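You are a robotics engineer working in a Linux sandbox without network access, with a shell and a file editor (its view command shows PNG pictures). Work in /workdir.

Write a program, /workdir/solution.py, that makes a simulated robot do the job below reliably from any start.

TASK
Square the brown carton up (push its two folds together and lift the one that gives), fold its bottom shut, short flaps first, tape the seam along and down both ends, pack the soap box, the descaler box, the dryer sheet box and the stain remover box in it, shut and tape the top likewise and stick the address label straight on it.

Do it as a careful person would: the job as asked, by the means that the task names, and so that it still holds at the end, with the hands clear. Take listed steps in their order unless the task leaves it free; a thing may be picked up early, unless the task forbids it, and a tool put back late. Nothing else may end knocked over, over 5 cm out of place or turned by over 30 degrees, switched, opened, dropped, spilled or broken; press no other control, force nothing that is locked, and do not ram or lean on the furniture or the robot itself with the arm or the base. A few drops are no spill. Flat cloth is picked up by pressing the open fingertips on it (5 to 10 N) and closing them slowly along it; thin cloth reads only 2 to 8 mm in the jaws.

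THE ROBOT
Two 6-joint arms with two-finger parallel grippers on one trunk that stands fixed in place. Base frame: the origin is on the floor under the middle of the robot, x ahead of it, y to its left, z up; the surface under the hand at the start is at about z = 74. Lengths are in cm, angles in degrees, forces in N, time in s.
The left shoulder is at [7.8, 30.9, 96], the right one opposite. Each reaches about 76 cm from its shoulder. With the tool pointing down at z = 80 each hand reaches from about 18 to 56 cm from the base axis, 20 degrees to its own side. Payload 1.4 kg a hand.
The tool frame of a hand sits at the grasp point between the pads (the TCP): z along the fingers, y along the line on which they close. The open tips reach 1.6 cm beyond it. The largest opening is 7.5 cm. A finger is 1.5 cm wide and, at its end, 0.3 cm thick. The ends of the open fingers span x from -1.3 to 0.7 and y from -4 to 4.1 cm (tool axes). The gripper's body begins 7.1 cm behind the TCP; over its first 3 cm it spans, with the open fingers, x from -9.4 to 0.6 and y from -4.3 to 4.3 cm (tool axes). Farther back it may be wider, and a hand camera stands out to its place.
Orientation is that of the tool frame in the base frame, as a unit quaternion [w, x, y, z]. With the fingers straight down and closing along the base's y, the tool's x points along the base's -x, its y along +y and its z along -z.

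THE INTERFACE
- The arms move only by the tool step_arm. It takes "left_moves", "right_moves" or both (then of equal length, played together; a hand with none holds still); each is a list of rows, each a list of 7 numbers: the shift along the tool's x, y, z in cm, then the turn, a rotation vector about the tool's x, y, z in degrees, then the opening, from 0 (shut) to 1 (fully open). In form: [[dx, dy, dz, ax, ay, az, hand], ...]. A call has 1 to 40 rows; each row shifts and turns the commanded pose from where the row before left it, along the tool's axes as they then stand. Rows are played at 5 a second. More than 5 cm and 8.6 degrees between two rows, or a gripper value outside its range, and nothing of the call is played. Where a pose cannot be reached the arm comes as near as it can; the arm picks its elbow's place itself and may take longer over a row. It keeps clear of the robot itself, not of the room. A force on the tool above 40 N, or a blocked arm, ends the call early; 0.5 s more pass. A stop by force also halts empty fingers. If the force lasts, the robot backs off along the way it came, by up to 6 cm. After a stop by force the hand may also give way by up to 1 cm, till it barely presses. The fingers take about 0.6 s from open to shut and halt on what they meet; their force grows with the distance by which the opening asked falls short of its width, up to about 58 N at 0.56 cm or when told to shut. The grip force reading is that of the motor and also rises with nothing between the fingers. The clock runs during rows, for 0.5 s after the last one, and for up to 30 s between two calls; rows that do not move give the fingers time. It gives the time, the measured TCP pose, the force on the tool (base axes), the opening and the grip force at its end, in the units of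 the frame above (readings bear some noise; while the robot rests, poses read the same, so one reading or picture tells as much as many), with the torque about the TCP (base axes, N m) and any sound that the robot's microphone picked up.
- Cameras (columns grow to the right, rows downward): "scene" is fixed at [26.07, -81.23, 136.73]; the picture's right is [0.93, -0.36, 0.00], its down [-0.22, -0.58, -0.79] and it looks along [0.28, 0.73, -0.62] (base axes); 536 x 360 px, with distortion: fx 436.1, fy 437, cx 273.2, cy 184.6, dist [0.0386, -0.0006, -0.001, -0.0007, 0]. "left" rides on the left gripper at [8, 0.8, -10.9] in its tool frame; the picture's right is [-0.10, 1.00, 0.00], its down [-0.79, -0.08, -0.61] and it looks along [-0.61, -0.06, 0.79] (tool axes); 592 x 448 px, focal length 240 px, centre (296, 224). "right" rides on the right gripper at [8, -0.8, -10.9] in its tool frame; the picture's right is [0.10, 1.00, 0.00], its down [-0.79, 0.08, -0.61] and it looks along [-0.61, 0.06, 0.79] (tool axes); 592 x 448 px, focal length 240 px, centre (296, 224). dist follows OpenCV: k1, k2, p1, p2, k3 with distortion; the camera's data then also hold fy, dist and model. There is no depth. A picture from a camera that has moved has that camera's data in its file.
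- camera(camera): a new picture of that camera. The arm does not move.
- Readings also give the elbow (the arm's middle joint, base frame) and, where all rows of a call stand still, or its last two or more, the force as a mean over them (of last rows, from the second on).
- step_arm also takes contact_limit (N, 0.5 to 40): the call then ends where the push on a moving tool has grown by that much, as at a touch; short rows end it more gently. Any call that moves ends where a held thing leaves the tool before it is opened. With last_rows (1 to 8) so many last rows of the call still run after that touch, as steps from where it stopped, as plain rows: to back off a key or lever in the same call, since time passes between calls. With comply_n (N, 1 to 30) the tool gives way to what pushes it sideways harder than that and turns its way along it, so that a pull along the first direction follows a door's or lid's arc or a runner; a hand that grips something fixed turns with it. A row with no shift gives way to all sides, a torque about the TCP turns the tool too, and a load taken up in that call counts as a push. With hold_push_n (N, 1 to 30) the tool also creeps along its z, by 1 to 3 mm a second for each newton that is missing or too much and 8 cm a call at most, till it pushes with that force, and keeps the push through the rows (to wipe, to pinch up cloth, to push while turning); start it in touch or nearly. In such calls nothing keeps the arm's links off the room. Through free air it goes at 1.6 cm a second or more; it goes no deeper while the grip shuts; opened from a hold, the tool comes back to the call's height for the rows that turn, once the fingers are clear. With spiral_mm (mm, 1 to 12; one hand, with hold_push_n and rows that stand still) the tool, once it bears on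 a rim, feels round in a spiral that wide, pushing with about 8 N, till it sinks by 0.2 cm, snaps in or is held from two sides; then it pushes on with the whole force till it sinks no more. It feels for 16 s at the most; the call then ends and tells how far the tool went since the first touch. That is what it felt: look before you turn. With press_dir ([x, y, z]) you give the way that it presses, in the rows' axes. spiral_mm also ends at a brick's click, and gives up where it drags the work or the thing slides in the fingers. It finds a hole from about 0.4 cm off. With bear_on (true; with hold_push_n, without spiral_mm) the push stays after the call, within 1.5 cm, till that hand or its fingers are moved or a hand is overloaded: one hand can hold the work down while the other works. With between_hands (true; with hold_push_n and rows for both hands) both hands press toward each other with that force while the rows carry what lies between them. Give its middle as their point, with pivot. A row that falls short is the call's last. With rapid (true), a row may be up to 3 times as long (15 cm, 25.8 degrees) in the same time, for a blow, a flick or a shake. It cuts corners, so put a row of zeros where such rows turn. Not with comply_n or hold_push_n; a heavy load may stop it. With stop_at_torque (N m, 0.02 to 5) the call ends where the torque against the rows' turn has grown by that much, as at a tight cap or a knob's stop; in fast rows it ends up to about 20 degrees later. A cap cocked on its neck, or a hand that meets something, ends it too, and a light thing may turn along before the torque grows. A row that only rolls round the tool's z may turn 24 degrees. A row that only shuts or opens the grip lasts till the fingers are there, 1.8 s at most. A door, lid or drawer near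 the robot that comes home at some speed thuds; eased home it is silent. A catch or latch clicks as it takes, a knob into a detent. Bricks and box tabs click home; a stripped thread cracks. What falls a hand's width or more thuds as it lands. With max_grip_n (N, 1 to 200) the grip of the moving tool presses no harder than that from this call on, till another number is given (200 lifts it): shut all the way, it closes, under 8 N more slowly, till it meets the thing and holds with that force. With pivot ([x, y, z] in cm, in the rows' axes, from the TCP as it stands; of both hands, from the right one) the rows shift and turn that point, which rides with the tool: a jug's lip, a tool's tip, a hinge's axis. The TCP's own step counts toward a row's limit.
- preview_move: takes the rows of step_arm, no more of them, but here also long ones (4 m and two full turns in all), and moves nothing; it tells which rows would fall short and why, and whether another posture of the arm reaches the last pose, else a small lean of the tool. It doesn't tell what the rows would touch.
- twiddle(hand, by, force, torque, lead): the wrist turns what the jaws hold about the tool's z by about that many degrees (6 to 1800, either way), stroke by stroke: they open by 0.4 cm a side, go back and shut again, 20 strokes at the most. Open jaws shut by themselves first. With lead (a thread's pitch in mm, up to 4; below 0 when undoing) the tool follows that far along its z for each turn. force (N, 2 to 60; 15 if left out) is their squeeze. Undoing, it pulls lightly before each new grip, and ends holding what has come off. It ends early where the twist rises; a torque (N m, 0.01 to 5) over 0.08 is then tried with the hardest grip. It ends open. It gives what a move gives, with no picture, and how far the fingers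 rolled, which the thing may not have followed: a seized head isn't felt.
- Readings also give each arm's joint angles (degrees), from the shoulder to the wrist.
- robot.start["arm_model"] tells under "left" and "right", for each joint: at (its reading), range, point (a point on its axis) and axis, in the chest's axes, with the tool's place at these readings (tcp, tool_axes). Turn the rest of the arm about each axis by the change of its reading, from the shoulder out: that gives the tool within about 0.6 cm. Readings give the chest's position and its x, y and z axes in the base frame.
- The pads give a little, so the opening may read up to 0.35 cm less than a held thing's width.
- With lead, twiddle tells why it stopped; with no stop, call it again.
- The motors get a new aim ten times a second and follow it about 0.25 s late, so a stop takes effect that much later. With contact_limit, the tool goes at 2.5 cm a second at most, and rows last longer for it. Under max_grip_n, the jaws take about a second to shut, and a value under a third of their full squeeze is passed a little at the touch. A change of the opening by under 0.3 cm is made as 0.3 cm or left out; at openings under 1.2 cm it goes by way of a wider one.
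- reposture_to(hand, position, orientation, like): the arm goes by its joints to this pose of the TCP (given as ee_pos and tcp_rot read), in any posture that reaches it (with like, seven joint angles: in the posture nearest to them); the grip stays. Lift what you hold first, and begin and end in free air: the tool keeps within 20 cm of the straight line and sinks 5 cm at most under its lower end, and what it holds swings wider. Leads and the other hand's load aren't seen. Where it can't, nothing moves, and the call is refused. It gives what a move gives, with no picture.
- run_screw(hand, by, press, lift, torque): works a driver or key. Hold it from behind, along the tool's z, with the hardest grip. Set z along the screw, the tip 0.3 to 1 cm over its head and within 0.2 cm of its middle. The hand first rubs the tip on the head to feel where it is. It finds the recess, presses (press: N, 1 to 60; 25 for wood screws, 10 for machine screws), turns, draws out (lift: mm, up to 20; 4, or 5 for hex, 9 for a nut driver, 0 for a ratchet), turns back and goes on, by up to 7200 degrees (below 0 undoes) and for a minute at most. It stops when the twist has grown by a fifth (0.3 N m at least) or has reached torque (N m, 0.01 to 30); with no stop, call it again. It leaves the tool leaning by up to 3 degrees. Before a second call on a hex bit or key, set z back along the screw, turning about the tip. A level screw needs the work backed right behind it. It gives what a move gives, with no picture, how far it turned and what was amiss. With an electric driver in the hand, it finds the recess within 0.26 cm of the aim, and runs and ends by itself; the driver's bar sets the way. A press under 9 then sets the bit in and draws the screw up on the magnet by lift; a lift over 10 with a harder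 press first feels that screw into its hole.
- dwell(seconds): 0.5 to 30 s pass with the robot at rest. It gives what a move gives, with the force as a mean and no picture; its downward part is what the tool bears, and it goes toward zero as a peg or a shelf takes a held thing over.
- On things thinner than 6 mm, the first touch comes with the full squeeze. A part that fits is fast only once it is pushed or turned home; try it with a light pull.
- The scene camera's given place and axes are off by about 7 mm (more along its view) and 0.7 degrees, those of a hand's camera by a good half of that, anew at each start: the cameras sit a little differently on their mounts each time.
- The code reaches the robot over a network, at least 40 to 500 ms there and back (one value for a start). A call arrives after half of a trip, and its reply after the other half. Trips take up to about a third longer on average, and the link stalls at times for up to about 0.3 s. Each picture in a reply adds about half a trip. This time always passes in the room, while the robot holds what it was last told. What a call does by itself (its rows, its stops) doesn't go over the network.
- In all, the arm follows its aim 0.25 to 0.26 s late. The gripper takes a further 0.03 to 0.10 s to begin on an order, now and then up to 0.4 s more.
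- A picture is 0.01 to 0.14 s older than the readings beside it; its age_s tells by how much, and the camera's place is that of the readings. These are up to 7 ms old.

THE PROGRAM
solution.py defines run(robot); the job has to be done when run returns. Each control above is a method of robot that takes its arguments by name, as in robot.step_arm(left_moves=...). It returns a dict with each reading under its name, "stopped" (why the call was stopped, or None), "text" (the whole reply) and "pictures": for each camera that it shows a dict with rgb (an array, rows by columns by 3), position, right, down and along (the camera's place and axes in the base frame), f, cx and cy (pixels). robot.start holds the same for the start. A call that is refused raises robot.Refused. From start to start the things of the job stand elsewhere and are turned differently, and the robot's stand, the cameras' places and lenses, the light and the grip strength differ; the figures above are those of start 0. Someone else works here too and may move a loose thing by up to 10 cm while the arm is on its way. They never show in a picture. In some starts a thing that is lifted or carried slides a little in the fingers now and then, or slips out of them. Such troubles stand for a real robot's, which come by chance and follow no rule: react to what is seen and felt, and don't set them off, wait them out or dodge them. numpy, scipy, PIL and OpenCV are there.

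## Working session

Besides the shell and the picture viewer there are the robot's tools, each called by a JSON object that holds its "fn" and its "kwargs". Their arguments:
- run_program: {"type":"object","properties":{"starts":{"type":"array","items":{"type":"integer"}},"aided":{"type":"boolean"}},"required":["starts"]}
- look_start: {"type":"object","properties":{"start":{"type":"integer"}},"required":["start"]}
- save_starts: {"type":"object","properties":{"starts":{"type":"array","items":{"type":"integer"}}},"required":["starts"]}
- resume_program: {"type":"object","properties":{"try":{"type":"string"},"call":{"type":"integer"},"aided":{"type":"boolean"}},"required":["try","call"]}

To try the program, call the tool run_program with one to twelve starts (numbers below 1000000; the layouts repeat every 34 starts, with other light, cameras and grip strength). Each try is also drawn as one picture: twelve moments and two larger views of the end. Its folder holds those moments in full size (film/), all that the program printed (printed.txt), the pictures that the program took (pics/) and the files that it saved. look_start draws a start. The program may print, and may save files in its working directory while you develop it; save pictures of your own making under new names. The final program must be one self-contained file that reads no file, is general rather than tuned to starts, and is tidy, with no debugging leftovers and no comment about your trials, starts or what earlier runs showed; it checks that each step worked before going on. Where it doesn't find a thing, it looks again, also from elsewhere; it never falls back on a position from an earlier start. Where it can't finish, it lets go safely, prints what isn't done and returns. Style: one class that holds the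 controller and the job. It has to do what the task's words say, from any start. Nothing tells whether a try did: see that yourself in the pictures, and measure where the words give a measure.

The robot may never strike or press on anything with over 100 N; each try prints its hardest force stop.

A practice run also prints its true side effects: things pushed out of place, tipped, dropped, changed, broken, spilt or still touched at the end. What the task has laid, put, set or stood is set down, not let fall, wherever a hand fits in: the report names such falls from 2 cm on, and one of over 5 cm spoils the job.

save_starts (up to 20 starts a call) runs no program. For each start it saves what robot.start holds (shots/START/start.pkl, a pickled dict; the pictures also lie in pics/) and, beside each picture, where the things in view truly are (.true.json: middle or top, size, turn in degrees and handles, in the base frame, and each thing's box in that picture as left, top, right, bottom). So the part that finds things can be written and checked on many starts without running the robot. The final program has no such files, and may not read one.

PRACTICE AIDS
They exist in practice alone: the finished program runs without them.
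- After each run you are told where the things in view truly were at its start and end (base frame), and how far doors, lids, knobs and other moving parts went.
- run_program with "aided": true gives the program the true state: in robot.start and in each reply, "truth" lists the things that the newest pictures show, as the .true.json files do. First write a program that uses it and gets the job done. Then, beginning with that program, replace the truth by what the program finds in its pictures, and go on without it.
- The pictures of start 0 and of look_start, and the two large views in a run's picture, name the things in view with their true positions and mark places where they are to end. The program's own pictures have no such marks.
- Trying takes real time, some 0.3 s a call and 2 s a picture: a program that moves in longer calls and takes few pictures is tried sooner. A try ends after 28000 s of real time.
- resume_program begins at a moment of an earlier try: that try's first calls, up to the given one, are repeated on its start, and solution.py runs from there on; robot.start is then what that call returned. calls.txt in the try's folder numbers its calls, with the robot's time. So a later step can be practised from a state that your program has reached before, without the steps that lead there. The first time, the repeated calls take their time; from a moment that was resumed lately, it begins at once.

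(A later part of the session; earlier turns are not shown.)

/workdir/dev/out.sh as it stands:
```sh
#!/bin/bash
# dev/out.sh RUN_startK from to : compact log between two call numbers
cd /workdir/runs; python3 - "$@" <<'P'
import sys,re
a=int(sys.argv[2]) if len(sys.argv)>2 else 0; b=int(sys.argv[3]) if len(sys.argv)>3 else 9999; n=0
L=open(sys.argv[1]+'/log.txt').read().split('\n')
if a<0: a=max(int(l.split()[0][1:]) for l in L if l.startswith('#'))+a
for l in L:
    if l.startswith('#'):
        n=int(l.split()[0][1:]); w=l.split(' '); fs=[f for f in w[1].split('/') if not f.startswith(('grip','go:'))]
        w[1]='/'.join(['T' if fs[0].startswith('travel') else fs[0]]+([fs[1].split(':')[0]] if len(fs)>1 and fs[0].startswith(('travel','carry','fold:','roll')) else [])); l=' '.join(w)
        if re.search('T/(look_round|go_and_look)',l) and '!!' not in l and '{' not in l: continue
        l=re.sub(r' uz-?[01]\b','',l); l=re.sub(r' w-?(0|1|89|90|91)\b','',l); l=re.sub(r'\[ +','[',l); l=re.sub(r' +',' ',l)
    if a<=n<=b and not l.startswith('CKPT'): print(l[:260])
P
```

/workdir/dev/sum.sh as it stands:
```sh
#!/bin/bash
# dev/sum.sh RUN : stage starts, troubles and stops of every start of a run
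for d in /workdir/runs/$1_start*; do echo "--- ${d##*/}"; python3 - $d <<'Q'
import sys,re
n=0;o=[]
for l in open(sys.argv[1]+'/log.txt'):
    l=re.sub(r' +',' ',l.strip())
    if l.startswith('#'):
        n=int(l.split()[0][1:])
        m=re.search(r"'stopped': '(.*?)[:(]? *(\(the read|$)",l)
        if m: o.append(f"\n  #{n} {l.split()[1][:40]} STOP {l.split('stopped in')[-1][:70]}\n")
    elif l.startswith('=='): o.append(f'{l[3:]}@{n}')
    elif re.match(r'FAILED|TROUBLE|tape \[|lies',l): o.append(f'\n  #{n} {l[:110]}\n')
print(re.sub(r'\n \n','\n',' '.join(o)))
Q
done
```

{"fn": "run_program", "kwargs": {"starts": [1,2,4,5,7,8], "aided": true}}

```text
start 1: the program ran to its end; ended at 1320 s after 692 calls; force stops 0; side effects: none; picture: runs/079_start1/film.png
truly, at the start (base frame, cm): brown carton middle [39.8, -24.8, 74.2], turned -104.0 degrees; soap box middle [32.0, 0.8, 75.6], turned -64.0 degrees; brown carton inside top [35.5, -23.7, 81.8], turned -104.0 degrees; descaler box middle [47.8, 8.6, 76.1], turned -116.0 degrees; dryer sheet box middle [42.7, -4.9, 75.8], turned 171.0 degrees; stain remover box middle [60.8, -8.0, 75.8], turned 2.0 degrees; address label middle [59.2, 6.3, 81.5], turned -98.0 degrees; pump housing middle [37.5, 36.0, 77.2], turned -90.0 degrees; brown carton left bottom flap middle [32.3, -19.8, 74.8], turned to 0.0 degrees (shut 90.0, open 0.0); brown carton front bottom flap middle [31.2, -22.6, 74.2], turned to 0.0 degrees (shut 90.0, open 0.0); brown carton left wall middle [40.5, -21.9, 74.8], turned to 2.0 degrees (shut 90.0, open 0.0); brown carton back bottom flap middle [27.4, -37.1, 75.1], turned to 0.0 degrees (shut 90.0, open 0.0); pump gasket middle [44.9, 56.0, 81.3], turned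 -90.0 degrees; brown carton left top flap middle [48.8, -24.0, 74.8], turned to 0.0 degrees (shut 90.0, open 0.0); brown carton back wall middle [36.0, -39.3, 75.1], turned to 178.0 degrees (shut 90.0, open 0.0); brown carton front top flap middle [48.4, -27.0, 74.2], turned to 0.0 degrees (shut 90.0, open 0.0)
truly, at the end (base frame, cm): brown carton middle [38.2, 14.1, 79.2], turned -61.0 degrees; address label middle [59.2, 6.3, 81.5], turned -98.0 degrees; brown carton back top flap middle [28.2, 8.4, 84.3], turned to 90.2 degrees (shut 90.0, open 0.0); brown carton left top flap middle [28.2, 16.3, 83.9], turned to 89.9 degrees (shut 90.0, open 0.0); brown carton back wall middle [24.8, 6.6, 79.2], turned to 90.2 degrees (shut 90.0, open 0.0); brown carton front top flap middle [34.9, 12.2, 84.3], turned to 90.2 degrees (shut 90.0, open 0.0); brown carton right top flap middle [34.9, 4.3, 83.9], turned to 89.9 degrees (shut 90.0, open 0.0); brown carton left wall middle [26.3, 19.7, 79.2], turned to 89.8 degrees (shut 90.0, open 0.0); brown carton right wall middle [36.7, 1.0, 79.2], turned to 89.8 degrees (shut 90.0, open 0.0); red tape gun middle [50.4, -44.3, 76.9], turned -102.0 degrees; pump housing middle [37.5, 36.0, 77.2], turned -90.0 degrees
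truly, parts that move: brown carton left bottom flap turns from 90 (shut) to 0 (open) degrees: 0 at the start, 0 to 122.6 on the way, 89.9 at the end; brown carton front bottom flap turns from 90 (shut) to 0 (open) degrees: 0 at the start, -0.2 to 90.3 on the way, 90 at the end; brown carton left wall turns from 90 (shut) to 0 (open) degrees: 2 at the start, 2 to 135 on the way, 89.8 at the end; brown carton back bottom flap turns from 90 (shut) to 0 (open) degrees: 0 at the start, -1.3 to 90.3 on the way, 90 at the end; brown carton left top flap turns from 90 (shut) to 0 (open) degrees: 0 at the start, 0 to 130 on the way, 89.9 at the end; brown carton back wall turns from 90 (shut) to 0 (open) degrees: 178 at the start, 45 to 178 on the way, 90.2 at the end; brown carton front top flap turns from 90 (shut) to 0 (open) degrees: 0 at the start, -3.7 to 90.3 on the way, 90.2 at the end; brown carton back top flap turns from 90 (shut) to 0 (open) degrees: 0 at the start, -2.6 to 90.3 on the way, 90.2 at the end
FAILED tape the carton is not standing as it should

start 2: the program ran to its end; ended at 1675 s after 777 calls; force stops 0; side effects: soap box was let fall 2 cm into its place; picture: runs/079_start2/film.png
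truly, at the start (base frame, cm): soap box middle [37.3, 10.6, 75.6], turned 88.0 degrees; brown carton inside top [45.9, -2.5, 81.8], turned -110.0 degrees; descaler box middle [66.3, 7.9, 76.1], turned -6.0 degrees; dryer sheet box middle [46.7, 20.6, 75.8], turned 69.0 degrees; stain remover box middle [68.1, -3.6, 75.8], turned -58.0 degrees; address label middle [62.3, 26.5, 81.5], turned -93.0 degrees; brown carton back bottom flap middle [36.7, -15.2, 75.1], turned to 0.0 degrees (shut 90.0, open 0.0); brown carton right bottom flap middle [36.0, -18.1, 74.4], turned to -0.0 degrees (shut 90.0, open 0.0); brown carton front bottom flap middle [41.7, -1.0, 74.2], turned to 0.0 degrees (shut 90.0, open 0.0); brown carton left bottom flap middle [43.1, 1.7, 74.8], turned to 0.0 degrees (shut 90.0, open 0.0); brown carton back wall middle [45.0, -18.1, 75.1], turned to 178.0 degrees (shut 90.0, open 0.0); brown carton right wall middle [44.0, -21.0, 74.4], turned to 2.0 degrees (shut 90.0, open 0.0); brown carton left wall middle [51.1, -1.2, 74.8], turned to 2.0 degrees (shut 90.0, open 0.0); brown carton back top flap middle [53.4, -21.1, 75.1], turned to 0.0 degrees (shut 90.0, open 0.0); brown carton right top flap middle [52.0, -23.8, 74.4], turned to -0.0 degrees (shut 90.0, open 0.0); brown carton front top flap middle [58.4, -7.0, 74.2], turned to 0.0 degrees (shut 90.0, open 0.0)
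truly, at the end (base frame, cm): brown carton middle [50.1, 2.9, 79.2], turned -52.0 degrees; address label middle [62.3, 26.5, 81.5], turned -93.0 degrees; brown carton left top flap middle [39.7, 3.6, 83.9], turned to 90.0 degrees (shut 90.0, open 0.0); brown carton left wall middle [37.4, 6.7, 79.2], turned to 90.5 degrees (shut 90.0, open 0.0); red tape gun middle [58.1, -44.7, 76.9], turned -120.0 degrees; carton leaflet middle [83.8, -14.0, 87.3], turned -90.0 degrees; brown carton front top flap middle [47.0, 0.6, 84.3], turned to 90.3 degrees (shut 90.0, open 0.0); brown carton back top flap middle [40.9, -4.1, 84.3], turned to 90.2 degrees (shut 90.0, open 0.0); brown carton back wall middle [37.8, -6.4, 79.2], turned to 89.5 degrees (shut 90.0, open 0.0); brown carton right top flap middle [48.2, -7.1, 83.9], turned to 90.0 degrees (shut 90.0, open 0.0); brown carton back bottom flap middle [40.9, -4.1, 74.2], turned to 90.0 degrees (shut 90.0, open 0.0); brown carton right wall middle [50.5, -10.2, 79.2], turned to 90.5 degrees (shut 90.0, open 0.0); label feeder middle [64.9, 26.3, 77.7], turned -93.0 degrees; pump housing middle [42.5, 51.0, 77.2], turned -90.0 degrees
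truly, parts that move: brown carton back bottom flap turns from 90 (shut) to 0 (open) degrees: 0 at the start, -1.5 to 90.3 on the way, 90 at the end; brown carton right bottom flap turns from 90 (shut) to 0 (open) degrees: -0 at the start, -0 to 117.3 on the way, 89.8 at the end; brown carton front bottom flap turns from 90 (shut) to 0 (open) degrees: 0 at the start, -1 to 90.3 on the way, 90 at the end; brown carton left bottom flap turns from 90 (shut) to 0 (open) degrees: 0 at the start, -0.4 to 130.5 on the way, 89.7 at the end; brown carton back wall turns from 90 (shut) to 0 (open) degrees: 178 at the start, 45 to 178 on the way, 89.5 at the end; brown carton right wall turns from 90 (shut) to 0 (open) degrees: 2 at the start, 2 to 135 on the way, 90.5 at the end; brown carton left wall turns from 90 (shut) to 0 (open) degrees: 2 at the start, 2 to 132.4 on the way, 90.5 at the end; brown carton back top flap turns from 90 (shut) to 0 (open) degrees: 0 at the start, -2.7 to 90.3 on the way, 90.2 at the end
FAILED tape a move was refused: row 5 steps farther than a row can; nothing moved

start 4: the program ran to its end; ended at 1478 s after 646 calls; force stops 0; side effects: none; picture: runs/079_start4/film.png
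truly, at the start (base frame, cm): brown carton middle [43.9, -8.8, 74.2], turned -110.0 degrees; soap box middle [39.7, 9.1, 75.6], turned -115.0 degrees; brown carton inside top [39.7, -7.3, 81.8], turned -110.0 degrees; descaler box middle [31.6, 24.0, 76.1], turned -61.0 degrees; dryer sheet box middle [43.8, 24.2, 75.8], turned 146.0 degrees; stain remover box middle [60.3, 6.7, 75.8], turned -17.0 degrees; address label middle [57.3, 17.7, 81.5], turned -91.0 degrees; brown carton front bottom flap middle [35.5, -5.8, 74.2], turned to 0.0 degrees (shut 90.0, open 0.0); brown carton left bottom flap middle [36.9, -3.1, 74.8], turned to 0.0 degrees (shut 90.0, open 0.0); brown carton back bottom flap middle [30.4, -19.9, 75.1], turned to 0.0 degrees (shut 90.0, open 0.0); pump housing middle [37.5, 46.0, 77.2], turned -90.0 degrees; brown carton right bottom flap middle [29.8, -22.9, 74.4], turned to -0.0 degrees (shut 90.0, open 0.0); brown carton left wall middle [44.9, -6.0, 74.8], turned to 2.0 degrees (shut 90.0, open 0.0); brown carton back wall middle [38.8, -22.9, 75.1], turned to 178.0 degrees (shut 90.0, open 0.0); brown carton right wall middle [37.7, -25.8, 74.4], turned to 2.0 degrees (shut 90.0, open 0.0); pump gasket middle [44.9, 66.0, 81.3], turned -90.0 degrees
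truly, at the end (base frame, cm): address label middle [38.1, -13.3, 84.5], turned -148.0 degrees; pump housing middle [37.5, 46.0, 77.2], turned -90.0 degrees; pump gasket middle [44.9, 66.0, 81.3], turned -90.0 degrees; red tape gun middle [45.9, -47.7, 76.9], turned 6.0 degrees; scrap tray middle [49.4, 47.0, 75.2], turned -90.0 degrees; brown carton back wall middle [34.5, -16.2, 79.2], turned to 90.0 degrees (shut 90.0, open 0.0)
truly, parts that move: brown carton front bottom flap turns from 90 (shut) to 0 (open) degrees: 0 at the start, -0.6 to 90.3 on the way, 90.1 at the end; brown carton left bottom flap turns from 90 (shut) to 0 (open) degrees: 0 at the start, -0.1 to 125.1 on the way, 89.7 at the end; brown carton back bottom flap turns from 90 (shut) to 0 (open) degrees: 0 at the start, -1.9 to 90.3 on the way, 90 at the end; brown carton right bottom flap turns from 90 (shut) to 0 (open) degrees: -0 at the start, -0 to 115.3 on the way, 89.8 at the end; brown carton left wall turns from 90 (shut) to 0 (open) degrees: 2 at the start, 2 to 135 on the way, 90 at the end; brown carton back wall turns from 90 (shut) to 0 (open) degrees: 178 at the start, 45 to 178 on the way, 90 at the end; brown carton right wall turns from 90 (shut) to 0 (open) degrees: 2 at the start, 2 to 135 on the way, 90 at the end; brown carton right top flap turns from 90 (shut) to 0 (open) degrees: -0 at the start, -0 to 112.3 on the way, 89.9 at the end

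start 5: the program ran to its end; ended at 576 s after 271 calls; force stops 0; side effects: parcel soap is still touched; picture: runs/079_start5/film.png
truly, at the start (base frame, cm): brown carton middle [42.9, -19.4, 74.2], turned -86.0 degrees; soap box middle [51.4, 2.0, 75.6], turned 73.0 degrees; brown carton inside top [38.5, -19.7, 81.8], turned -86.0 degrees; descaler box middle [40.3, 8.5, 76.1], turned -115.0 degrees; dryer sheet box middle [37.3, 21.9, 75.8], turned 61.0 degrees; stain remover box middle [61.7, 0.7, 75.8], turned 58.0 degrees; address label middle [57.2, 18.5, 81.5], turned -90.0 degrees; brown carton left bottom flap middle [34.2, -17.0, 74.8], turned to 0.0 degrees (shut 90.0, open 0.0); brown carton front bottom flap middle [34.0, -20.1, 74.2], turned to 0.0 degrees (shut 90.0, open 0.0); pump housing middle [42.5, 41.0, 77.2], turned -90.0 degrees; brown carton left wall middle [42.7, -16.4, 74.8], turned to 2.0 degrees (shut 90.0, open 0.0); brown carton left top flap middle [51.1, -15.7, 74.8], turned to 0.0 degrees (shut 90.0, open 0.0); brown carton back bottom flap middle [35.2, -35.0, 75.1], turned to 0.0 degrees (shut 90.0, open 0.0); brown carton front top flap middle [51.8, -18.7, 74.2], turned to 0.0 degrees (shut 90.0, open 0.0); pump gasket middle [49.9, 61.0, 81.3], turned -90.0 degrees; brown carton back wall middle [44.1, -34.3, 75.1], turned to 178.0 degrees (shut 90.0, open 0.0)
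truly, at the end (base frame, cm): brown carton middle [46.5, -20.3, 79.2], turned -92.0 degrees; soap box middle [46.9, 0.4, 75.6], turned 134.0 degrees; descaler box middle [40.3, 8.5, 76.1], turned -115.0 degrees; dryer sheet box middle [37.3, 21.9, 75.8], turned 61.0 degrees; stain remover box middle [61.7, 0.7, 75.8], turned 58.0 degrees; address label middle [57.2, 18.5, 81.5], turned -90.0 degrees; brown carton left wall middle [39.2, -9.4, 79.2], turned to 89.8 degrees (shut 90.0, open 0.0); brown carton left bottom flap middle [39.1, -13.2, 74.6], turned to 89.8 degrees (shut 90.0, open 0.0); brown carton left top flap middle [39.2, -9.5, 87.7], turned to 1.5 degrees (shut 90.0, open 0.0); brown carton front bottom flap middle [42.7, -20.2, 74.2], turned to 90.1 degrees (shut 90.0, open 0.0); label feeder middle [59.8, 18.5, 77.7], turned -90.0 degrees; brown carton front top flap middle [46.4, -20.3, 88.1], turned to 1.1 degrees (shut 90.0, open 0.0); red tape gun middle [41.4, -48.1, 76.9], turned -142.0 degrees; brown carton right top flap middle [38.4, -30.7, 87.7], turned to 0.0 degrees (shut 90.0, open 0.0); brown carton right wall middle [38.4, -30.7, 79.2], turned to 89.8 degrees (shut 90.0, open 0.0); pump housing middle [42.5, 41.0, 77.2], turned -90.0 degrees
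truly, parts that move: brown carton left bottom flap turns from 90 (shut) to 0 (open) degrees: 0 at the start, 0 to 124.4 on the way, 89.8 at the end; brown carton front bottom flap turns from 90 (shut) to 0 (open) degrees: 0 at the start, -1.2 to 90.3 on the way, 90.1 at the end; brown carton left wall turns from 90 (shut) to 0 (open) degrees: 2 at the start, 2 to 135 on the way, 89.8 at the end; brown carton left top flap turns from 90 (shut) to 0 (open) degrees: 0 at the start, 0 to 2 on the way, 1.5 at the end; brown carton back bottom flap turns from 90 (shut) to 0 (open) degrees: 0 at the start, -3.3 to 90.3 on the way, 90.2 at the end; brown carton front top flap turns from 90 (shut) to 0 (open) degrees: 0 at the start, -0.1 to 4.1 on the way, 1.1 at the end; brown carton back wall turns from 90 (shut) to 0 (open) degrees: 178 at the start, 45 to 178 on the way, 90.2 at the end; brown carton right bottom flap turns from 90 (shut) to 0 (open) degrees: -0 at the start, -0 to 118.3 on the way, 89.8 at the end
FAILED pack a move was refused: row 1 steps farther than a row can; nothing moved

start 7: the program ran to its end; ended at 1170 s after 607 calls; force stops 1, the hardest at 43 N; side effects: soap box was let fall 2 cm into its place; picture: runs/079_start7/film.png
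truly, at the start (base frame, cm): brown carton middle [37.4, -11.5, 74.2], turned -90.0 degrees; soap box middle [35.1, 4.5, 75.6], turned -27.0 degrees; brown carton inside top [32.9, -11.5, 81.8], turned -90.0 degrees; descaler box middle [23.8, 4.6, 76.1], turned -94.0 degrees; dryer sheet box middle [41.5, 18.4, 75.8], turned -179.0 degrees; stain remover box middle [54.8, -13.0, 75.8], turned 73.0 degrees; address label middle [51.9, 15.5, 81.5], turned -90.0 degrees; pump housing middle [32.5, 46.0, 77.2], turned -90.0 degrees; brown carton front bottom flap middle [28.5, -11.5, 74.2], turned to 0.0 degrees (shut 90.0, open 0.0); brown carton left bottom flap middle [28.9, -8.5, 74.8], turned to 0.0 degrees (shut 90.0, open 0.0); brown carton back bottom flap middle [28.5, -26.5, 75.1], turned to 0.0 degrees (shut 90.0, open 0.0); brown carton left wall middle [37.4, -8.5, 74.8], turned to 2.0 degrees (shut 90.0, open 0.0); brown carton back wall middle [37.4, -26.5, 75.1], turned to 178.0 degrees (shut 90.0, open 0.0); brown carton right bottom flap middle [28.9, -29.5, 74.4], turned to -0.0 degrees (shut 90.0, open 0.0); brown carton right wall middle [37.4, -29.5, 74.4], turned to 2.0 degrees (shut 90.0, open 0.0); brown carton left top flap middle [45.9, -8.5, 74.8], turned to 0.0 degrees (shut 90.0, open 0.0)
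truly, at the end (base frame, cm): address label middle [39.5, -21.7, 84.5], turned -142.0 degrees; pump housing middle [32.5, 46.0, 77.2], turned -90.0 degrees; pump gasket middle [39.9, 66.0, 81.3], turned -90.0 degrees; scrap tray middle [44.4, 47.0, 75.2], turned -90.0 degrees; red tape gun middle [40.6, -50.4, 76.9], turned 10.0 degrees; brown carton back wall middle [35.3, -24.1, 79.2], turned to 90.0 degrees (shut 90.0, open 0.0); brown carton back top flap middle [38.3, -21.7, 84.3], turned to 90.2 degrees (shut 90.0, open 0.0); brown carton right top flap middle [45.7, -24.5, 83.9], turned to 89.9 degrees (shut 90.0, open 0.0); brown carton right wall middle [48.1, -27.5, 79.2], turned to 90.0 degrees (shut 90.0, open 0.0)
truly, parts that move: brown carton front bottom flap turns from 90 (shut) to 0 (open) degrees: 0 at the start, 0 to 90.3 on the way, 90 at the end; brown carton left bottom flap turns from 90 (shut) to 0 (open) degrees: 0 at the start, -0.3 to 128 on the way, 89.7 at the end; brown carton back bottom flap turns from 90 (shut) to 0 (open) degrees: 0 at the start, -2.1 to 90.3 on the way, 90.1 at the end; brown carton left wall turns from 90 (shut) to 0 (open) degrees: 2 at the start, 2 to 135 on the way, 90 at the end; brown carton back wall turns from 90 (shut) to 0 (open) degrees: 178 at the start, 45 to 178 on the way, 90 at the end; brown carton right bottom flap turns from 90 (shut) to 0 (open) degrees: -0 at the start, -0 to 111.7 on the way, 89.8 at the end; brown carton right wall turns from 90 (shut) to 0 (open) degrees: 2 at the start, 2 to 135 on the way, 90 at the end; brown carton left top flap turns from 90 (shut) to 0 (open) degrees: 0 at the start, 0 to 128.4 on the way, 90 at the end

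start 8: the program ran to its end; ended at 1293 s after 666 calls; force stops 1, the hardest at 40 N; side effects: none; picture: runs/079_start8/film.png
truly, at the start (base frame, cm): brown carton middle [42.9, -9.0, 74.2], turned -62.0 degrees; soap box middle [52.6, 30.5, 75.6], turned 129.0 degrees; brown carton inside top [39.0, -11.1, 81.8], turned -62.0 degrees; descaler box middle [39.1, 27.6, 76.1], turned -132.0 degrees; dryer sheet box middle [44.3, 13.9, 75.8], turned -144.0 degrees; stain remover box middle [62.4, -6.6, 75.8], turned 93.0 degrees; address label middle [66.0, 19.8, 81.5], turned -112.0 degrees; pump housing middle [42.5, 51.0, 77.2], turned -90.0 degrees; brown carton back bottom flap middle [42.1, -26.4, 75.1], turned to 0.0 degrees (shut 90.0, open 0.0); brown carton right bottom flap middle [43.9, -28.8, 74.4], turned to -0.0 degrees (shut 90.0, open 0.0); red tape gun middle [55.4, -46.5, 76.9], turned 22.0 degrees; pump gasket middle [49.9, 71.0, 81.3], turned -90.0 degrees; scrap tray middle [54.4, 52.0, 75.2], turned -90.0 degrees; brown carton back wall middle [50.0, -22.2, 75.1], turned to 178.0 degrees (shut 90.0, open 0.0); brown carton front bottom flap middle [35.1, -13.1, 74.2], turned to 0.0 degrees (shut 90.0, open 0.0); brown carton left bottom flap middle [34.0, -10.3, 74.8], turned to 0.0 degrees (shut 90.0, open 0.0)
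truly, at the end (base frame, cm): brown carton middle [40.8, 5.1, 79.2], turned -56.0 degrees; address label middle [66.0, 19.8, 81.5], turned -112.0 degrees; brown carton back top flap middle [31.1, -1.2, 84.3], turned to 90.2 degrees (shut 90.0, open 0.0); brown carton front top flap middle [37.6, 3.0, 84.3], turned to 90.2 degrees (shut 90.0, open 0.0); red tape gun middle [47.6, -45.3, 76.9], turned -134.0 degrees; brown carton left top flap middle [30.5, 6.6, 83.9], turned to 89.9 degrees (shut 90.0, open 0.0); brown carton back wall middle [27.9, -3.3, 79.2], turned to 89.4 degrees (shut 90.0, open 0.0); brown carton left wall middle [28.3, 9.7, 79.2], turned to 90.6 degrees (shut 90.0, open 0.0); carton leaflet middle [83.1, -11.5, 87.3], turned -89.0 degrees; label feeder middle [68.4, 18.9, 77.7], turned -112.0 degrees
truly, parts that move: brown carton back bottom flap turns from 90 (shut) to 0 (open) degrees: 0 at the start, -3.5 to 90.3 on the way, 90.1 at the end; brown carton right bottom flap turns from 90 (shut) to 0 (open) degrees: -0 at the start, -0 to 120 on the way, 89.7 at the end; brown carton back wall turns from 90 (shut) to 0 (open) degrees: 178 at the start, 45 to 178 on the way, 89.4 at the end; brown carton front bottom flap turns from 90 (shut) to 0 (open) degrees: 0 at the start, -0.2 to 90.3 on the way, 90.2 at the end; brown carton left bottom flap turns from 90 (shut) to 0 (open) degrees: 0 at the start, -0.1 to 125.2 on the way, 89.9 at the end; brown carton left wall turns from 90 (shut) to 0 (open) degrees: 2 at the start, 2 to 135 on the way, 90.6 at the end; brown carton left top flap turns from 90 (shut) to 0 (open) degrees: 0 at the start, 0 to 130 on the way, 89.9 at the end; brown carton front top flap turns from 90 (shut) to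 0 (open) degrees: 0 at the start, -4.5 to 90.3 on the way, 90.2 at the end
FAILED tape a move was refused: row 1 steps farther than a row can; nothing moved
```

```bash
cd /workdir; dev/sum.sh 079
```

```text
--- 079_start1
survey@0 clear_space@7 square_up@48 bring_to_work_spot@64 stand_up@77 fold_flaps@91 turn_for_taping@155 fold_near_flap@158 shut_far_flap@171 tape@181 
  #267 tape [whole True
  #269 tape [1. 1.] bare [0. 0.]
 turn_over@269 
  #301 lies 0 0 q0.83 [1. 0.]
 pack@301 fold_flaps@416 turn_for_taping@469 fold_near_flap@472 shut_far_flap@485 tape@495 
  #505 travel:591/take_gun:1467/tape_seam:1522/ STOP  row 1 (right hand)': 'the held thing left the tool; the commanded pos
  #537 TROUBLE the tape did not stick
  #551 tape [0. 0.] bare [1. 0.]
  #556 tape [0. 0.] bare [1. 1.]
  #673 tape [whole False
  #689 FAILED tape the carton is not standing as it should

--- 079_start2
survey@0 clear_space@7 square_up@36 bring_to_work_spot@52 stand_up@65 fold_flaps@79 turn_for_taping@143 fold_near_flap@146 shut_far_flap@159 tape@169 
  #231 tape [whole True
  #233 tape [1. 1.] bare [0. 0.]
 turn_over@233 
  #265 lies 0 0 q0.81 [1. 1.]
 pack@265 fold_flaps@404 turn_for_taping@460 fold_near_flap@463 shut_far_flap@476 tape@488 
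  #541 tape [whole False
  #543 tape [1. 1.] bare [0. 0.]
  #607 tape [whole False
  #609 tape [1. 1.] bare [0. 0.]
  #749 tape [whole False
  #751 tape [1. 1.] bare [0. 0.]
  #774 TROUBLE a move was refused: row 3 steps farther than a row can; nothing moved
  #775 FAILED tape a move was refused: row 5 steps farther than a row can; nothing moved

--- 079_start4
survey@0 clear_space@7 square_up@23 bring_to_work_spot@39 stand_up@52 fold_flaps@66 turn_for_taping@128 fold_near_flap@131 shut_far_flap@144 tape@154 
  #216 tape [whole True
  #218 tape [1. 1.] bare [0. 0.]
 turn_over@218 
  #250 lies 0 0 q0.89 [1. 1.]
 pack@250 fold_flaps@398 turn_for_taping@452 fold_near_flap@455 shut_far_flap@468 tape@479 
  #531 tape [whole False
  #533 tape [1. 1.] bare [0. 0.]
  #602 tape [whole True
  #604 tape [1. 1.] bare [0. 0.]
 take_label@604 stick_label@623 return_gun@634
--- 079_start5
survey@0 clear_space@7 square_up@23 bring_to_work_spot@39 stand_up@52 fold_flaps@66 turn_for_taping@129 fold_near_flap@132 shut_far_flap@145 tape@155 
  #219 tape [whole True
  #221 tape [1. 1.] bare [0. 0.]
 turn_over@221 
  #253 lies 0 0 q0.89 [1. 1.]
 pack@253 
  #270 FAILED pack a move was refused: row 1 steps farther than a row can; nothing moved

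--- 079_start7
survey@0 clear_space@17 square_up@51 
  #57 open_tube:995/square_up:957 STOP  row 6 (left h
 bring_to_work_spot@67 stand_up@80 fold_flaps@94 turn_for_taping@156 fold_near_flap@159 shut_far_flap@173 tape@184 
  #247 tape [whole True
  #249 tape [1. 1.] bare [0. 0.]
 turn_over@249 
  #281 lies 0 0 q0.85 [1. 0.8]
 pack@281 fold_flaps@423 turn_for_taping@480 fold_near_flap@483 shut_far_flap@497 tape@508 
  #560 tape [whole True
  #562 tape [1. 1.] bare [0. 0.]
 take_label@562 stick_label@572 return_gun@583
--- 079_start8
survey@0 clear_space@7 square_up@7 bring_to_work_spot@57 stand_up@70 fold_flaps@84 turn_for_taping@146 fold_near_flap@149 shut_far_flap@164 tape@174 
  #240 tape [whole True
  #242 tape [1. 1.] bare [0. 0.]
 turn_over@242 
  #274 lies 0 0 q0.85 [1. 0.]
 pack@274 fold_flaps@412 turn_for_taping@468 fold_near_flap@471 shut_far_flap@484 tape@495 
  #544 tape [whole False
  #546 tape [1. 1.] bare [0. 0.]
  #609 tape [whole False
  #611 tape [1. 1.] bare [0. 0.]
  #632 press_long_flaps:1331/hold_long_flaps:14 STOP  row 7 (left h
  #657 TROUBLE the tape did not stick
  #665 FAILED tape a move was refused: row 1 steps farther than a row can; nothing moved
```

```bash
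cd /workdir; F='s/ g[0-9.]+ C\[/ [/; s/ sk-?[01] / /; s/roll:[0-9]+.tape_seam//; s/.heard.: //'; for a in "2 502 536" "4 492 526" "8 508 538"; do set -- $a; echo "-- $1"; dev/out.sh 079_start$1 $2 $3 | sed -E "$F" | cut -c1-95 | paste - - ; done
```

```text
-- 2
#502  R[51.8 -29.4 98.5] e5.0 F8 [41.2 -18.9 79.2] y128 {'rip'}	#503  R[51.2 -28.8 99.5] e4.9 F8 [41.2 -18.9 79.2] y128 {'rip'}
#504  R[49.6 -26.7 101.4] e4.4 F7 [41.2 -18.9 79.2] y128 	#505  R[49.3 -26.1 102.1] e3.3 F5 [41.2 -18.9 79.2] y128 {'rip'}
#506  R[48. -24. 104.9] e4.1 F4 [41.2 -18.9 79.2] y128 	#507  R[46.3 -22.5 104.8] e4.0 F4 [41.2 -18.9 79.2] y128 
#508  R[45.8 -22.5 104. ] e4.9 F6 [41.2 -18.9 79.2] y128 {'rip'}	#509  R[46.4 -22.3 104. ] e4.9 F6 [41.2 -18.9 79.2] y128 
#510  R[45.3 -21.1 103.8] e5.9 F6 [41.2 -18.9 79.2] y128 	#511  R[45. -20.3 103.8] e5.8 F5 [41.2 -18.9 79.2] y128 {'rip'}
#512  R[43.4 -18.1 103.8] e5.8 F5 [41.2 -18.9 79.2] y128 {'rip'}	#513 tape_seam:1533 L[32.3 -3.9 86.7] e1.2 F2 [41.2 -18.9 79.2] y128 
#514 T/tape_seam L[41.2 -9.4 86.9] e1.5 F5 [41.2 -18.9 79.2] y128 	#515 tape_seam:1535 L[41.2 -9.5 84.8] e8.2 F18 [41.2 -18.9 79.2] y128 
#516  R[38.7 -11.9 102.7] e4.9 F6 [41.2 -18.9 79.2] y128 {'rip'}	#517  R[38.8 -12. 102.6] e4.9 F6 [41.2 -18.9 79.2] y128 
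#518  R[35.5 -7.8 101.2] e3.4 F6 [41.2 -18.9 79.2] y128 {'rip'}	#519  R[32.5 -3.8 100.1] e2.4 F5 [41.2 -18.9 79.2] y128 {'rip'}
#520  R[32.5 -3.5 100. ] e2.4 F5 [41.2 -18.9 79.2] y128 	#521  R[32.7 -3.2 99.9] e2.5 F5 [41.2 -18.9 79.2] y128 
#522  R[30.9 -0.3 100.1] e1.9 F3 [41.2 -18.9 79.2] y128 {'rip'}	#523  R[30.8 -0. 100.5] e1.3 F3 [41.2 -18.9 79.2] y128 
#524  R[30.7 -0.3 100.7] e1.0 F3 [41.2 -18.9 79.2] y128 	#525  R[30.5 -0.8 100.8] e0.9 F3 [41.2 -18.9 79.2] y128 
#526  R[28.9 0.8 100.6] e1.5 F4 [41.2 -18.9 79.2] y128 	#527  R[28.8 0.9 98.5] e1.2 F4 [41.2 -18.9 79.2] y128 
#528  R[29.1 0.5 98.3] e4.3 F8 [41.2 -18.9 79.2] y128 {'rip'}	#529  R[29.1 0.3 97.2] e4.2 F8 [41.2 -18.9 79.2] y128 {'rip'}
#530  R[29. 0.4 95.8] e4.4 F8 [41.2 -18.9 79.2] y128 {'rip'}	#531  R[29. 0.3 94.5] e4.4 F7 [41.2 -18.9 79.2] y128 {'snap, rip'}
#532  R[29.1 0.7 94.6] e1.6 F4 [41.2 -18.9 79.2] y128 	#533  R[28. 1.8 94.5] e1.3 F5 [41.2 -18.9 79.2] y128 
#534  R[24.1 7. 96.6] e1.4 F4 [41.2 -18.9 79.2] y128 {'snap'}	#535  R[26.4 4.1 102.4] e1.8 F5 [41.2 -18.9 79.2] y128 
#536  R[32.6 -3.8 106.8] e2.2 F5 [41.2 -18.9 79.2] y128 	
-- 4
#492  R[50.9 -31.2 98.3] e3.1 F4 [40.1 -20.4 79.2] y127 	#493  R[50. -30.3 98.3] e4.6 F6 [40.1 -20.4 79.2] y127 {'rip'}
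#494  R[49.5 -29.5 99.6] e4.5 F8 [40.1 -20.4 79.2] y127 {'rip'}	#495  R[47.9 -27.4 101.4] e4.0 F9 [40.1 -20.4 79.2] y127 {'rip'}
#496  R[47.6 -26.8 102.1] e3.2 F4 [40.1 -20.4 79.2] y127 	#497  R[46.3 -25.1 104.7] e4.2 F4 [40.1 -20.4 79.2] y127 
#498  R[44.8 -23.3 104.8] e4.1 F4 [40.1 -20.4 79.2] y127 	#499  R[44.4 -23.3 103.7] e4.5 F7 [40.1 -20.4 79.2] y127 {'rip'}
#500  R[43.7 -22.1 103.5] e5.4 F5 [40.1 -20.4 79.2] y127 	#501  R[43.6 -21.5 103.5] e5.5 F5 [40.1 -20.4 79.2] y127 {'rip'}
#502  R[42.1 -19.1 103.5] e5.4 F7 [40.1 -20.4 79.2] y127 {'rip'}	#503 tape_seam:1533 L[37. -15.2 85.6] e11.2 F4 [40.1 -20.4 79.2] y127 {'left hand out of reach,
#504 tape_seam:1533 L[31.2 -4.9 86.9] e1.1 F4 [40.1 -20.4 79.2] y127 	#505 T/tape_seam L[40.3 -10.5 87.2] e1.3 F3 [40.1 -20.4 79.2] y127 
#506 tape_seam:1535 L[40.3 -10.5 84.6] e8.3 F16 [40.1 -20.4 79.2] y127 	#507  R[37.3 -13.2 102.3] e4.7 F5 [40.1 -20.4 79.2] y127 {'rip'}
#508  R[33.9 -8.6 100.8] e2.9 F5 [40.1 -20.4 79.2] y127 {'rip'}	#509  R[30.9 -4.7 99.7] e1.9 F5 [40.1 -20.4 79.2] y127 {'rip'}
#510  R[31. -4.4 99.6] e1.9 F6 [40.1 -20.4 79.2] y127 	#511  R[31.1 -4.2 99.5] e2.0 F5 [40.1 -20.4 79.2] y127 
#512  R[29.5 -1.3 99.6] e1.5 F4 [40.1 -20.4 79.2] y127 {'rip'}	#513  R[29.4 -0.9 100.2] e1.5 F5 [40.1 -20.4 79.2] y127 
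#514  R[29.2 -1.1 100.5] e1.2 F3 [40.1 -20.4 79.2] y127 	#515  R[29. -1.8 100.6] e1.1 F2 [40.1 -20.4 79.2] y127 
#516  R[27.3 -0.5 100.2] e1.8 F6 [40.1 -20.4 79.2] y127 	#517  R[27.2 -0. 98.2] e1.5 F4 [40.1 -20.4 79.2] y127 
#518  R[27.4 -0.7 98.2] e4.4 F8 [40.1 -20.4 79.2] y127 {'rip'}	#519  R[27.6 -0.7 97. ] e4.3 F8 [40.1 -20.4 79.2] y127 {'rip'}
#520  R[27.6 -0.7 95.5] e4.4 F8 [40.1 -20.4 79.2] y127 {'rip'}	#521  R[27.7 -0.7 94.3] e4.4 F6 [40.1 -20.4 79.2] y127 {'snap, rip'}
#522  R[27.6 -0.3 94.2] e1.8 F4 [40.1 -20.4 79.2] y127 	#523  R[26.5 0.9 94.3] e1.5 F4 [40.1 -20.4 79.2] y127 
#524  R[22.5 6.1 96.4] e1.7 F6 [40.1 -20.4 79.2] y127 {'snap'}	#525  R[24.8 3.3 102.5] e2.1 F5 [40.1 -20.4 79.2] y127 
#526  R[31.2 -5. 106.8] e2.4 F4 [40.1 -20.4 79.2] y127 	
-- 8
#508  R[51.6 -30.4 98.4] e3.1 F5 [40.8 -18.3 79.2] y129 	#509  R[50.7 -29.7 98.4] e5.1 F8 [40.8 -18.3 79.2] y129 {'rip'}
#510  R[50.2 -28.8 99.7] e4.9 F8 [40.8 -18.3 79.2] y129 {'rip'}	#511  R[48.6 -26.6 101.5] e4.3 F8 [40.8 -18.3 79.2] y129 {'rip'}
#512  R[48.1 -26.2 102.2] e3.1 F4 [40.8 -18.3 79.2] y129 	#513  R[46.8 -24.4 104.7] e4.1 F4 [40.8 -18.3 79.2] y129 
#514  R[45.3 -22.2 104.7] e4.1 F4 [40.8 -18.3 79.2] y129 	#515  R[44.6 -22.4 103.6] e4.4 F6 [40.8 -18.3 79.2] y129 
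#516  R[45.5 -22.3 103.6] e4.4 F4 [40.8 -18.3 79.2] y129 {'rip'}	#517  R[44.4 -20.8 103.4] e5.4 F5 [40.8 -18.3 79.2] y129 {'rip'}
#518  R[44.2 -20.4 103.4] e5.4 F6 [40.8 -18.4 79.2] y129 	#519  R[42.6 -18. 103.5] e5.4 F4 [40.8 -18.4 79.2] y129 {'rip'}
#520 tape_seam:1533 L[31.8 -3.9 86.8] e1.0 F1 [40.8 -18.3 79.2] y129 	#521 T/tape_seam L[40.4 -9.5 86.8] e1.7 F2 [40.8 -18.3 79.2] y129 
#522 tape_seam:1535 L[40.5 -9.5 84.9] e8.3 F19 [40.8 -18.3 79.2] y129 	#523  R[38.1 -12.1 102.3] e4.5 F5 [40.8 -18.3 79.2] y129 {'rip'}
#524  R[34.6 -7.3 101. ] e3.0 F5 [40.8 -18.3 79.2] y129 {'rip'}	#525  R[31.7 -3.4 100. ] e2.2 F4 [40.8 -18.3 79.2] y129 {'rip'}
#526  R[30. -1. 100.] e1.9 F3 [40.8 -18.3 79.2] y129 {'rip'}	#527  R[29.8 -0.5 100.4] e1.7 F2 [40.8 -18.3 79.2] y129 
#528  R[28. 2. 100.3] e1.9 F5 [40.8 -18.3 79.2] y129 	#529  R[28. 1.7 100.2] e1.9 F5 [40.8 -18.3 79.2] y129 
#530  R[27.9 1.2 98.3] e1.6 F3 [40.8 -18.3 79.2] y129 	#531  R[28.5 0.2 98.1] e3.9 F8 [40.8 -18.3 79.2] y129 {'rip'}
#532  R[28.6 0.3 96.8] e3.9 F7 [40.8 -18.3 79.2] y129 {'rip'}	#533  R[28.6 0.3 95.4] e3.9 F6 [40.8 -18.3 79.2] y129 
#534  R[28.6 0.3 94. ] e4.0 F7 [40.8 -18.3 79.2] y129 {'rip, snap, rip'}	#535  R[28.4 0.4 94.3] e1.6 F5 [40.8 -18.3 79.2] y129 
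#536  R[27.3 1.9 94.2] e1.7 F5 [40.8 -18.3 79.2] y129 	#537  R[23.4 7.3 96.3] e1.7 F5 [40.8 -18.3 79.2] y129 {'snap'}
#538  R[25.4 4.6 102.5] e2.1 F6 [40.8 -18.3 79.2] y129 	
```

```bash
cd /workdir; F='s/ C\[/ [/; s/ sk-?[01] / /; s/roll:[0-9]+.tape_seam//; s/.heard.: //'; for a in "2 618 660" "8 618 665"; do set -- $a; echo "-- $1"; dev/out.sh 079_start$1 $2 $3 | sed -E "$F" | cut -c1-125 | paste - - ; done
```

```text
-- 2
#618 reach:496 R[43.9 -46.3 75. ] e0.9 F1 g7.48 [43.9 -1.7 79.2] y127 	#619 grasp_gun:1411 R[43.7 -46.3 74.8] e0.6 F3 g2.18 [43.9 -1.7 79.2] y127 
#620 bring_gun:1443 R[43.4 -46.8 77.5] e2.1 F5 g2.18 [43.9 -1.7 79.2] y127 	#621 take_gun:1466 R[43.4 -46.9 79.9] e2.1 F5 g2.18 [43.9 -1.7 79.2] y127 
#622 T/take_gun R[59.2 -17.8 100.4] e4.4 F3 g2.18 [43.9 -1.7 79.2] y127 	#623 T/take_gun R[57.9 -16. 98.8] e4.1 F2 g2.18 [43.9 -1.7 79.2] y127 
#624 T/hold_long_flaps L[39.7 4.2 93.4] e0.9 F2 g7.50 [43.9 -1.7 79.2] y127 	#625 press_long_flaps:1327 L[39.7 4.2 91.8] e0.9 F2 g7.50 [43.9 -1.7 79.2] y127 
#626 reach:496 L[40.6 3.3 89.7] e1.1 F2 g7.50 [43.9 -1.7 79.2] y127 	#627 reach:496 L[41. 2.8 90.2] e1.3 F1 g7.50 [43.9 -1.7 79.2] y127 
#628 press_long_flaps:1331 L[40.1 3.6 87.3] e1.2 F1 g7.50 [43.9 -1.7 79.2] y127 	#629 press_long_flaps:1331 L[39.4 4.3 85.3] e1.0 F3 g7.48 [43.9 -1.7 79.2] y127 
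#630 press_long_flaps:1331 L[39.8 4.6 85.1] e2.3 F16 g6.36 [43.8 -1.7 79.2] y127 	#631 press_long_flaps:1331 L[40.1 4.6 84.6] e7.0 F28 g3.42 [43.8 -1.8 79.2] y128 
   saw carton: moved [0.  0.2 0. ] err [ 1.3 -0.6  0.2] yaw -1.6 skew -0.3 flaps [49.8 89.2] q0.82	#634  R[55.9 -13. 98.6] e4.1 F4 g2.18 [43.8 -1.8 79.2] y128 
#635  R[55.6 -13.3 98.3] e4.1 F4 g2.18 [43.8 -1.8 79.2] y128 	#636  R[54.5 -12.3 98.5] e6.0 F9 g2.18 [43.8 -1.8 79.2] y128 {'rip'}
#637  R[53.9 -11.6 99.2] e6.1 F10 g2.18 [43.8 -1.8 79.2] y128 	#638  R[54. -11.6 99.6] e6.3 F9 g2.18 [43.8 -1.8 79.2] y128 
#639  R[52.7 -9.2 101.5] e6.2 F9 g2.18 [43.8 -1.8 79.2] y128 {'rip'}	#640  R[52.4 -8.8 102.5] e4.0 F4 g2.18 [43.8 -1.8 79.2] y128 {'rip'}
#641  R[52.3 -8.8 102.2] e3.8 F4 g2.18 [43.8 -1.8 79.2] y128 	#642  R[50.7 -7.4 104.2] e4.6 F4 g2.18 [43.8 -1.8 79.2] y128 
#643  R[49.6 -5.5 104.6] e4.4 F5 g2.18 [43.8 -1.8 79.2] y128 	#644  R[49.1 -5.6 103.9] e8.7 F10 g2.18 [43.8 -1.8 79.2] y128 {'rip'}
#645  R[49.7 -5.4 103.9] e8.7 F10 g2.18 [43.8 -1.8 79.2] y128 	#646  R[49.1 -4.5 103.7] e9.4 F9 g2.18 [43.8 -1.8 79.2] y128 
#647  R[48.6 -3.8 103.6] e9.1 F9 g2.18 [43.8 -1.8 79.2] y128 	#648  R[48.5 -3.4 103.6] e9.1 F9 g2.18 [43.8 -1.8 79.2] y128 
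#649  R[46.9 -1. 103.5] e8.6 F9 g2.18 [43.8 -1.8 79.2] y128 {'rip'}	#650  R[46.8 -0.7 103.4] e8.5 F9 g2.18 [43.8 -1.8 79.2] y128 
#651 tape_seam:1533 L[36.3 13.1 87. ] e0.8 F2 g0.00 [43.8 -1.8 79.2] y128 	#652 T/tape_seam L[44.7 7.3 87. ] e1.4 F0 g0.00 [43.8 -1.8 79.2] y128 
#653 tape_seam:1535 L[44.9 7.5 85. ] e6.4 F16 g0.00 [43.8 -1.8 79.2] y128 	#654  R[42.3 5.6 102. ] e6.7 F8 g2.18 [43.8 -1.8 79.2] y128 {'rip'}
#655  R[38.8 10.7 100.5] e5.4 F8 g2.20 [43.8 -1.8 79.2] y128 {'rip, rip'}	#656  R[36. 14.7 99.4] e4.9 F8 g2.20 [43.8 -1.8 79.2] y128 {'rip'}
#657  R[34.9 16.4 99.3] e4.8 F7 g2.20 [43.8 -1.8 79.2] y128 {'right hand out of reach, approached as far as the arm can': 'ro	#658  R[34.9 16.4 99.3] e4.8 F7 g2.20 [43.8 -1.8 79.2] y128 
#659  R[34.8 16.5 99.3] e4.8 F8 g2.20 [43.8 -1.8 79.2] y128 	#660  R[34.8 16.5 99.3] e4.8 F8 g2.20 [43.8 -1.8 79.2] y128 
-- 8
#618 reach:496 R[46.9 -43. 79.6] e0.3 F1 g7.48 [42. -10. 79.2] y128 	#619 reach:496 R[45.8 -43.9 75.3] e0.6 F1 g7.48 [42. -10. 79.2] y128 
#620 reach:496 R[45.4 -44. 74.6] e0.3 F1 g7.48 [42. -10. 79.2] y128 	#621 grasp_gun:1411 R[45.3 -44.1 74.6] e0.2 F1 g2.20 [42. -10. 79.2] y128 
#622 bring_gun:1443 R[45. -44.4 77.2] e2.2 F5 g2.17 [42. -10. 79.2] y128 	#623 take_gun:1466 R[45.1 -44.4 79.6] e2.2 F5 g2.17 [42. -10. 79.2] y128 
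#624 T/take_gun R[54.8 -25. 98.5] e3.8 F6 g2.17 [42. -10. 79.2] y128 	#625 T/hold_long_flaps L[36.8 -4. 93. ] e1.4 F3 g7.48 [42. -10. 79.2] y128 
#626 press_long_flaps:1327 L[36.9 -4.2 91.9] e1.0 F0 g7.48 [42. -10. 79.2] y128 	#627 reach:496 L[37.5 -5. 89.5] e1.6 F2 g7.48 [42. -10. 79.2] y128 
#628 reach:496 L[38.4 -6. 90.5] e1.3 F2 g7.48 [42. -10. 79.2] y128 	#629 press_long_flaps:1331 L[37.5 -4.8 87.1] e1.3 F2 g7.48 [42. -10. 79.2] y128 
#630 press_long_flaps:1331 L[36.7 -4.1 85.2] e0.9 F3 g7.48 [42. -10. 79.2] y128 	#631 press_long_flaps:1331 L[36.8 -4.2 85.1] e2.8 F12 g6.32 [42. -10. 79.2] y128 
#632 press_long_flaps:1331 L[37.3 -4.8 85.3] e8.7 F1 g3.36 [42. -10. 79.2] y128 {'stopped': 'stopped in row 7 (left hand): th	   saw carton: moved [ 0. -0.  0.] err [ 0.2 -1.2  0.2] yaw -1.9 skew -0.3 flaps [95.7 93.1] q0.79
#635  R[53.7 -22.2 100.6] e1.5 F4 g2.17 [42. -10. 79.2] y128 	#636  R[52. -22.2 98.9] e1.4 F4 g2.17 [42. -10. 79.2] y128 
#637  R[51.3 -22.2 98.5] e1.4 F5 g2.17 [42. -10. 79.2] y128 	#638  R[47.5 -18.9 95.9] e1.6 F4 g2.17 [36.8 -3.6 79.2] y122 
#639  R[48.9 -17.7 96.9] e1.6 F4 g2.17 [36.7 -3.5 79.2] y122 	#640  R[49.4 -17.2 97.4] e1.4 F4 g2.17 [36.7 -3.3 79.2] y122 
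#641  R[49.1 -16.2 98.8] e1.6 F5 g2.17 [36.6 -3.2 79.2] y122 	#642  R[49. -16.2 99.2] e1.6 F6 g2.17 [36.6 -3.2 79.2] y122 
#643  R[53.9 -21.6 101. ] e1.4 F4 g2.17 [36.6 -3.2 79.2] y122 	#644  R[52.3 -22.2 98.8] e1.4 F4 g2.17 [36.6 -3.2 79.2] y122 
#645  R[51.4 -22.2 98.3] e1.5 F5 g2.17 [36.6 -3.2 79.2] y122 	#646  R[46.5 -18.3 95.3] e1.8 F3 g2.17 [35.8 -2. 79.2] y120 
#647  R[48.4 -16.7 96.5] e1.7 F5 g2.17 [35.7 -1.9 79.2] y120 	#648  R[49.2 -16.1 97.1] e1.7 F5 g2.17 [35.7 -1.9 79.2] y120 
#649  R[49. -15.1 98.6] e1.8 F6 g2.17 [35.7 -1.9 79.2] y120 	#650  R[54.5 -21.1 101.2] e1.2 F4 g2.17 [35.7 -1.9 79.2] y120 
#651  R[52.4 -22.1 98.6] e1.4 F5 g2.17 [35.7 -1.9 79.2] y120 	#652  R[51.4 -22.2 98.4] e1.4 F4 g2.17 [35.7 -1.9 79.2] y120 
#653  R[46.4 -18.2 95. ] e2.3 F4 g2.17 [35.7 -1.9 79.2] y120 	#654  R[48.4 -16.6 96.3] e2.3 F5 g2.17 [35.7 -1.9 79.2] y120 
#655  R[49.2 -16. 97. ] e2.4 F5 g2.17 [35.7 -1.8 79.2] y120 	#656  R[48.9 -14.9 98.4] e2.6 F6 g2.17 [35.6 -1.8 79.2] y121 
#657  R[48.9 -14.8 98.9] e2.5 F7 g2.17 [35.7 -1.7 79.2] y121 	       TROUBLE the tape did not stick
#658 free_hands:1885 L[37.2 -4.6 85.2] e0.0 F1 g3.36 [35.7 -1.7 79.2] y121 	#659 free_hands:1886 L[35.4 -2.4 93.7] e0.7 F2 g3.36 [35.3 -1.1 79.2] y121 
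#660 T/put_gun_down R[48. -44.6 82.6] e3.6 F4 g2.17 [34.3 0.9 79.2] y124 	#661 lay_gun_down:1427 R[48.9 -44.2 76.6] e4.0 F2 g2.17 [34.3 0.9 79.2] y124 
#662 release_gun:1423 R[48.9 -44.6 77. ] e4.3 F2 g7.48 [34.3 0.9 79.2] y124 	#663 release_gun:1424 R[54.3 -44.2 81.8] e6.1 F4 g7.48 [34.3 0.9 79.2] y124 !!right margin 1 [-5.2 78.6 26. 87. 13.4 -46.3] {
#664 release_gun:1424 R[54.1 -43.7 80.6] e5.2 F5 g7.48 [34.3 0.9 79.2] y124 !!right margin 1 [-5.2 78.6 26. 87. 13.4 -46.3] 	#665 free_hands:1885 R[54.9 -43.9 82.3] e3.6 F2 g7.48 [34.3 0.9 79.2] y124 !!right margin 1 [-5.5 75.9 26. 80.9 13.6 -47. ] 
FAILED tape a move was refused: row 1 steps farther than a row can; nothing moved	
```

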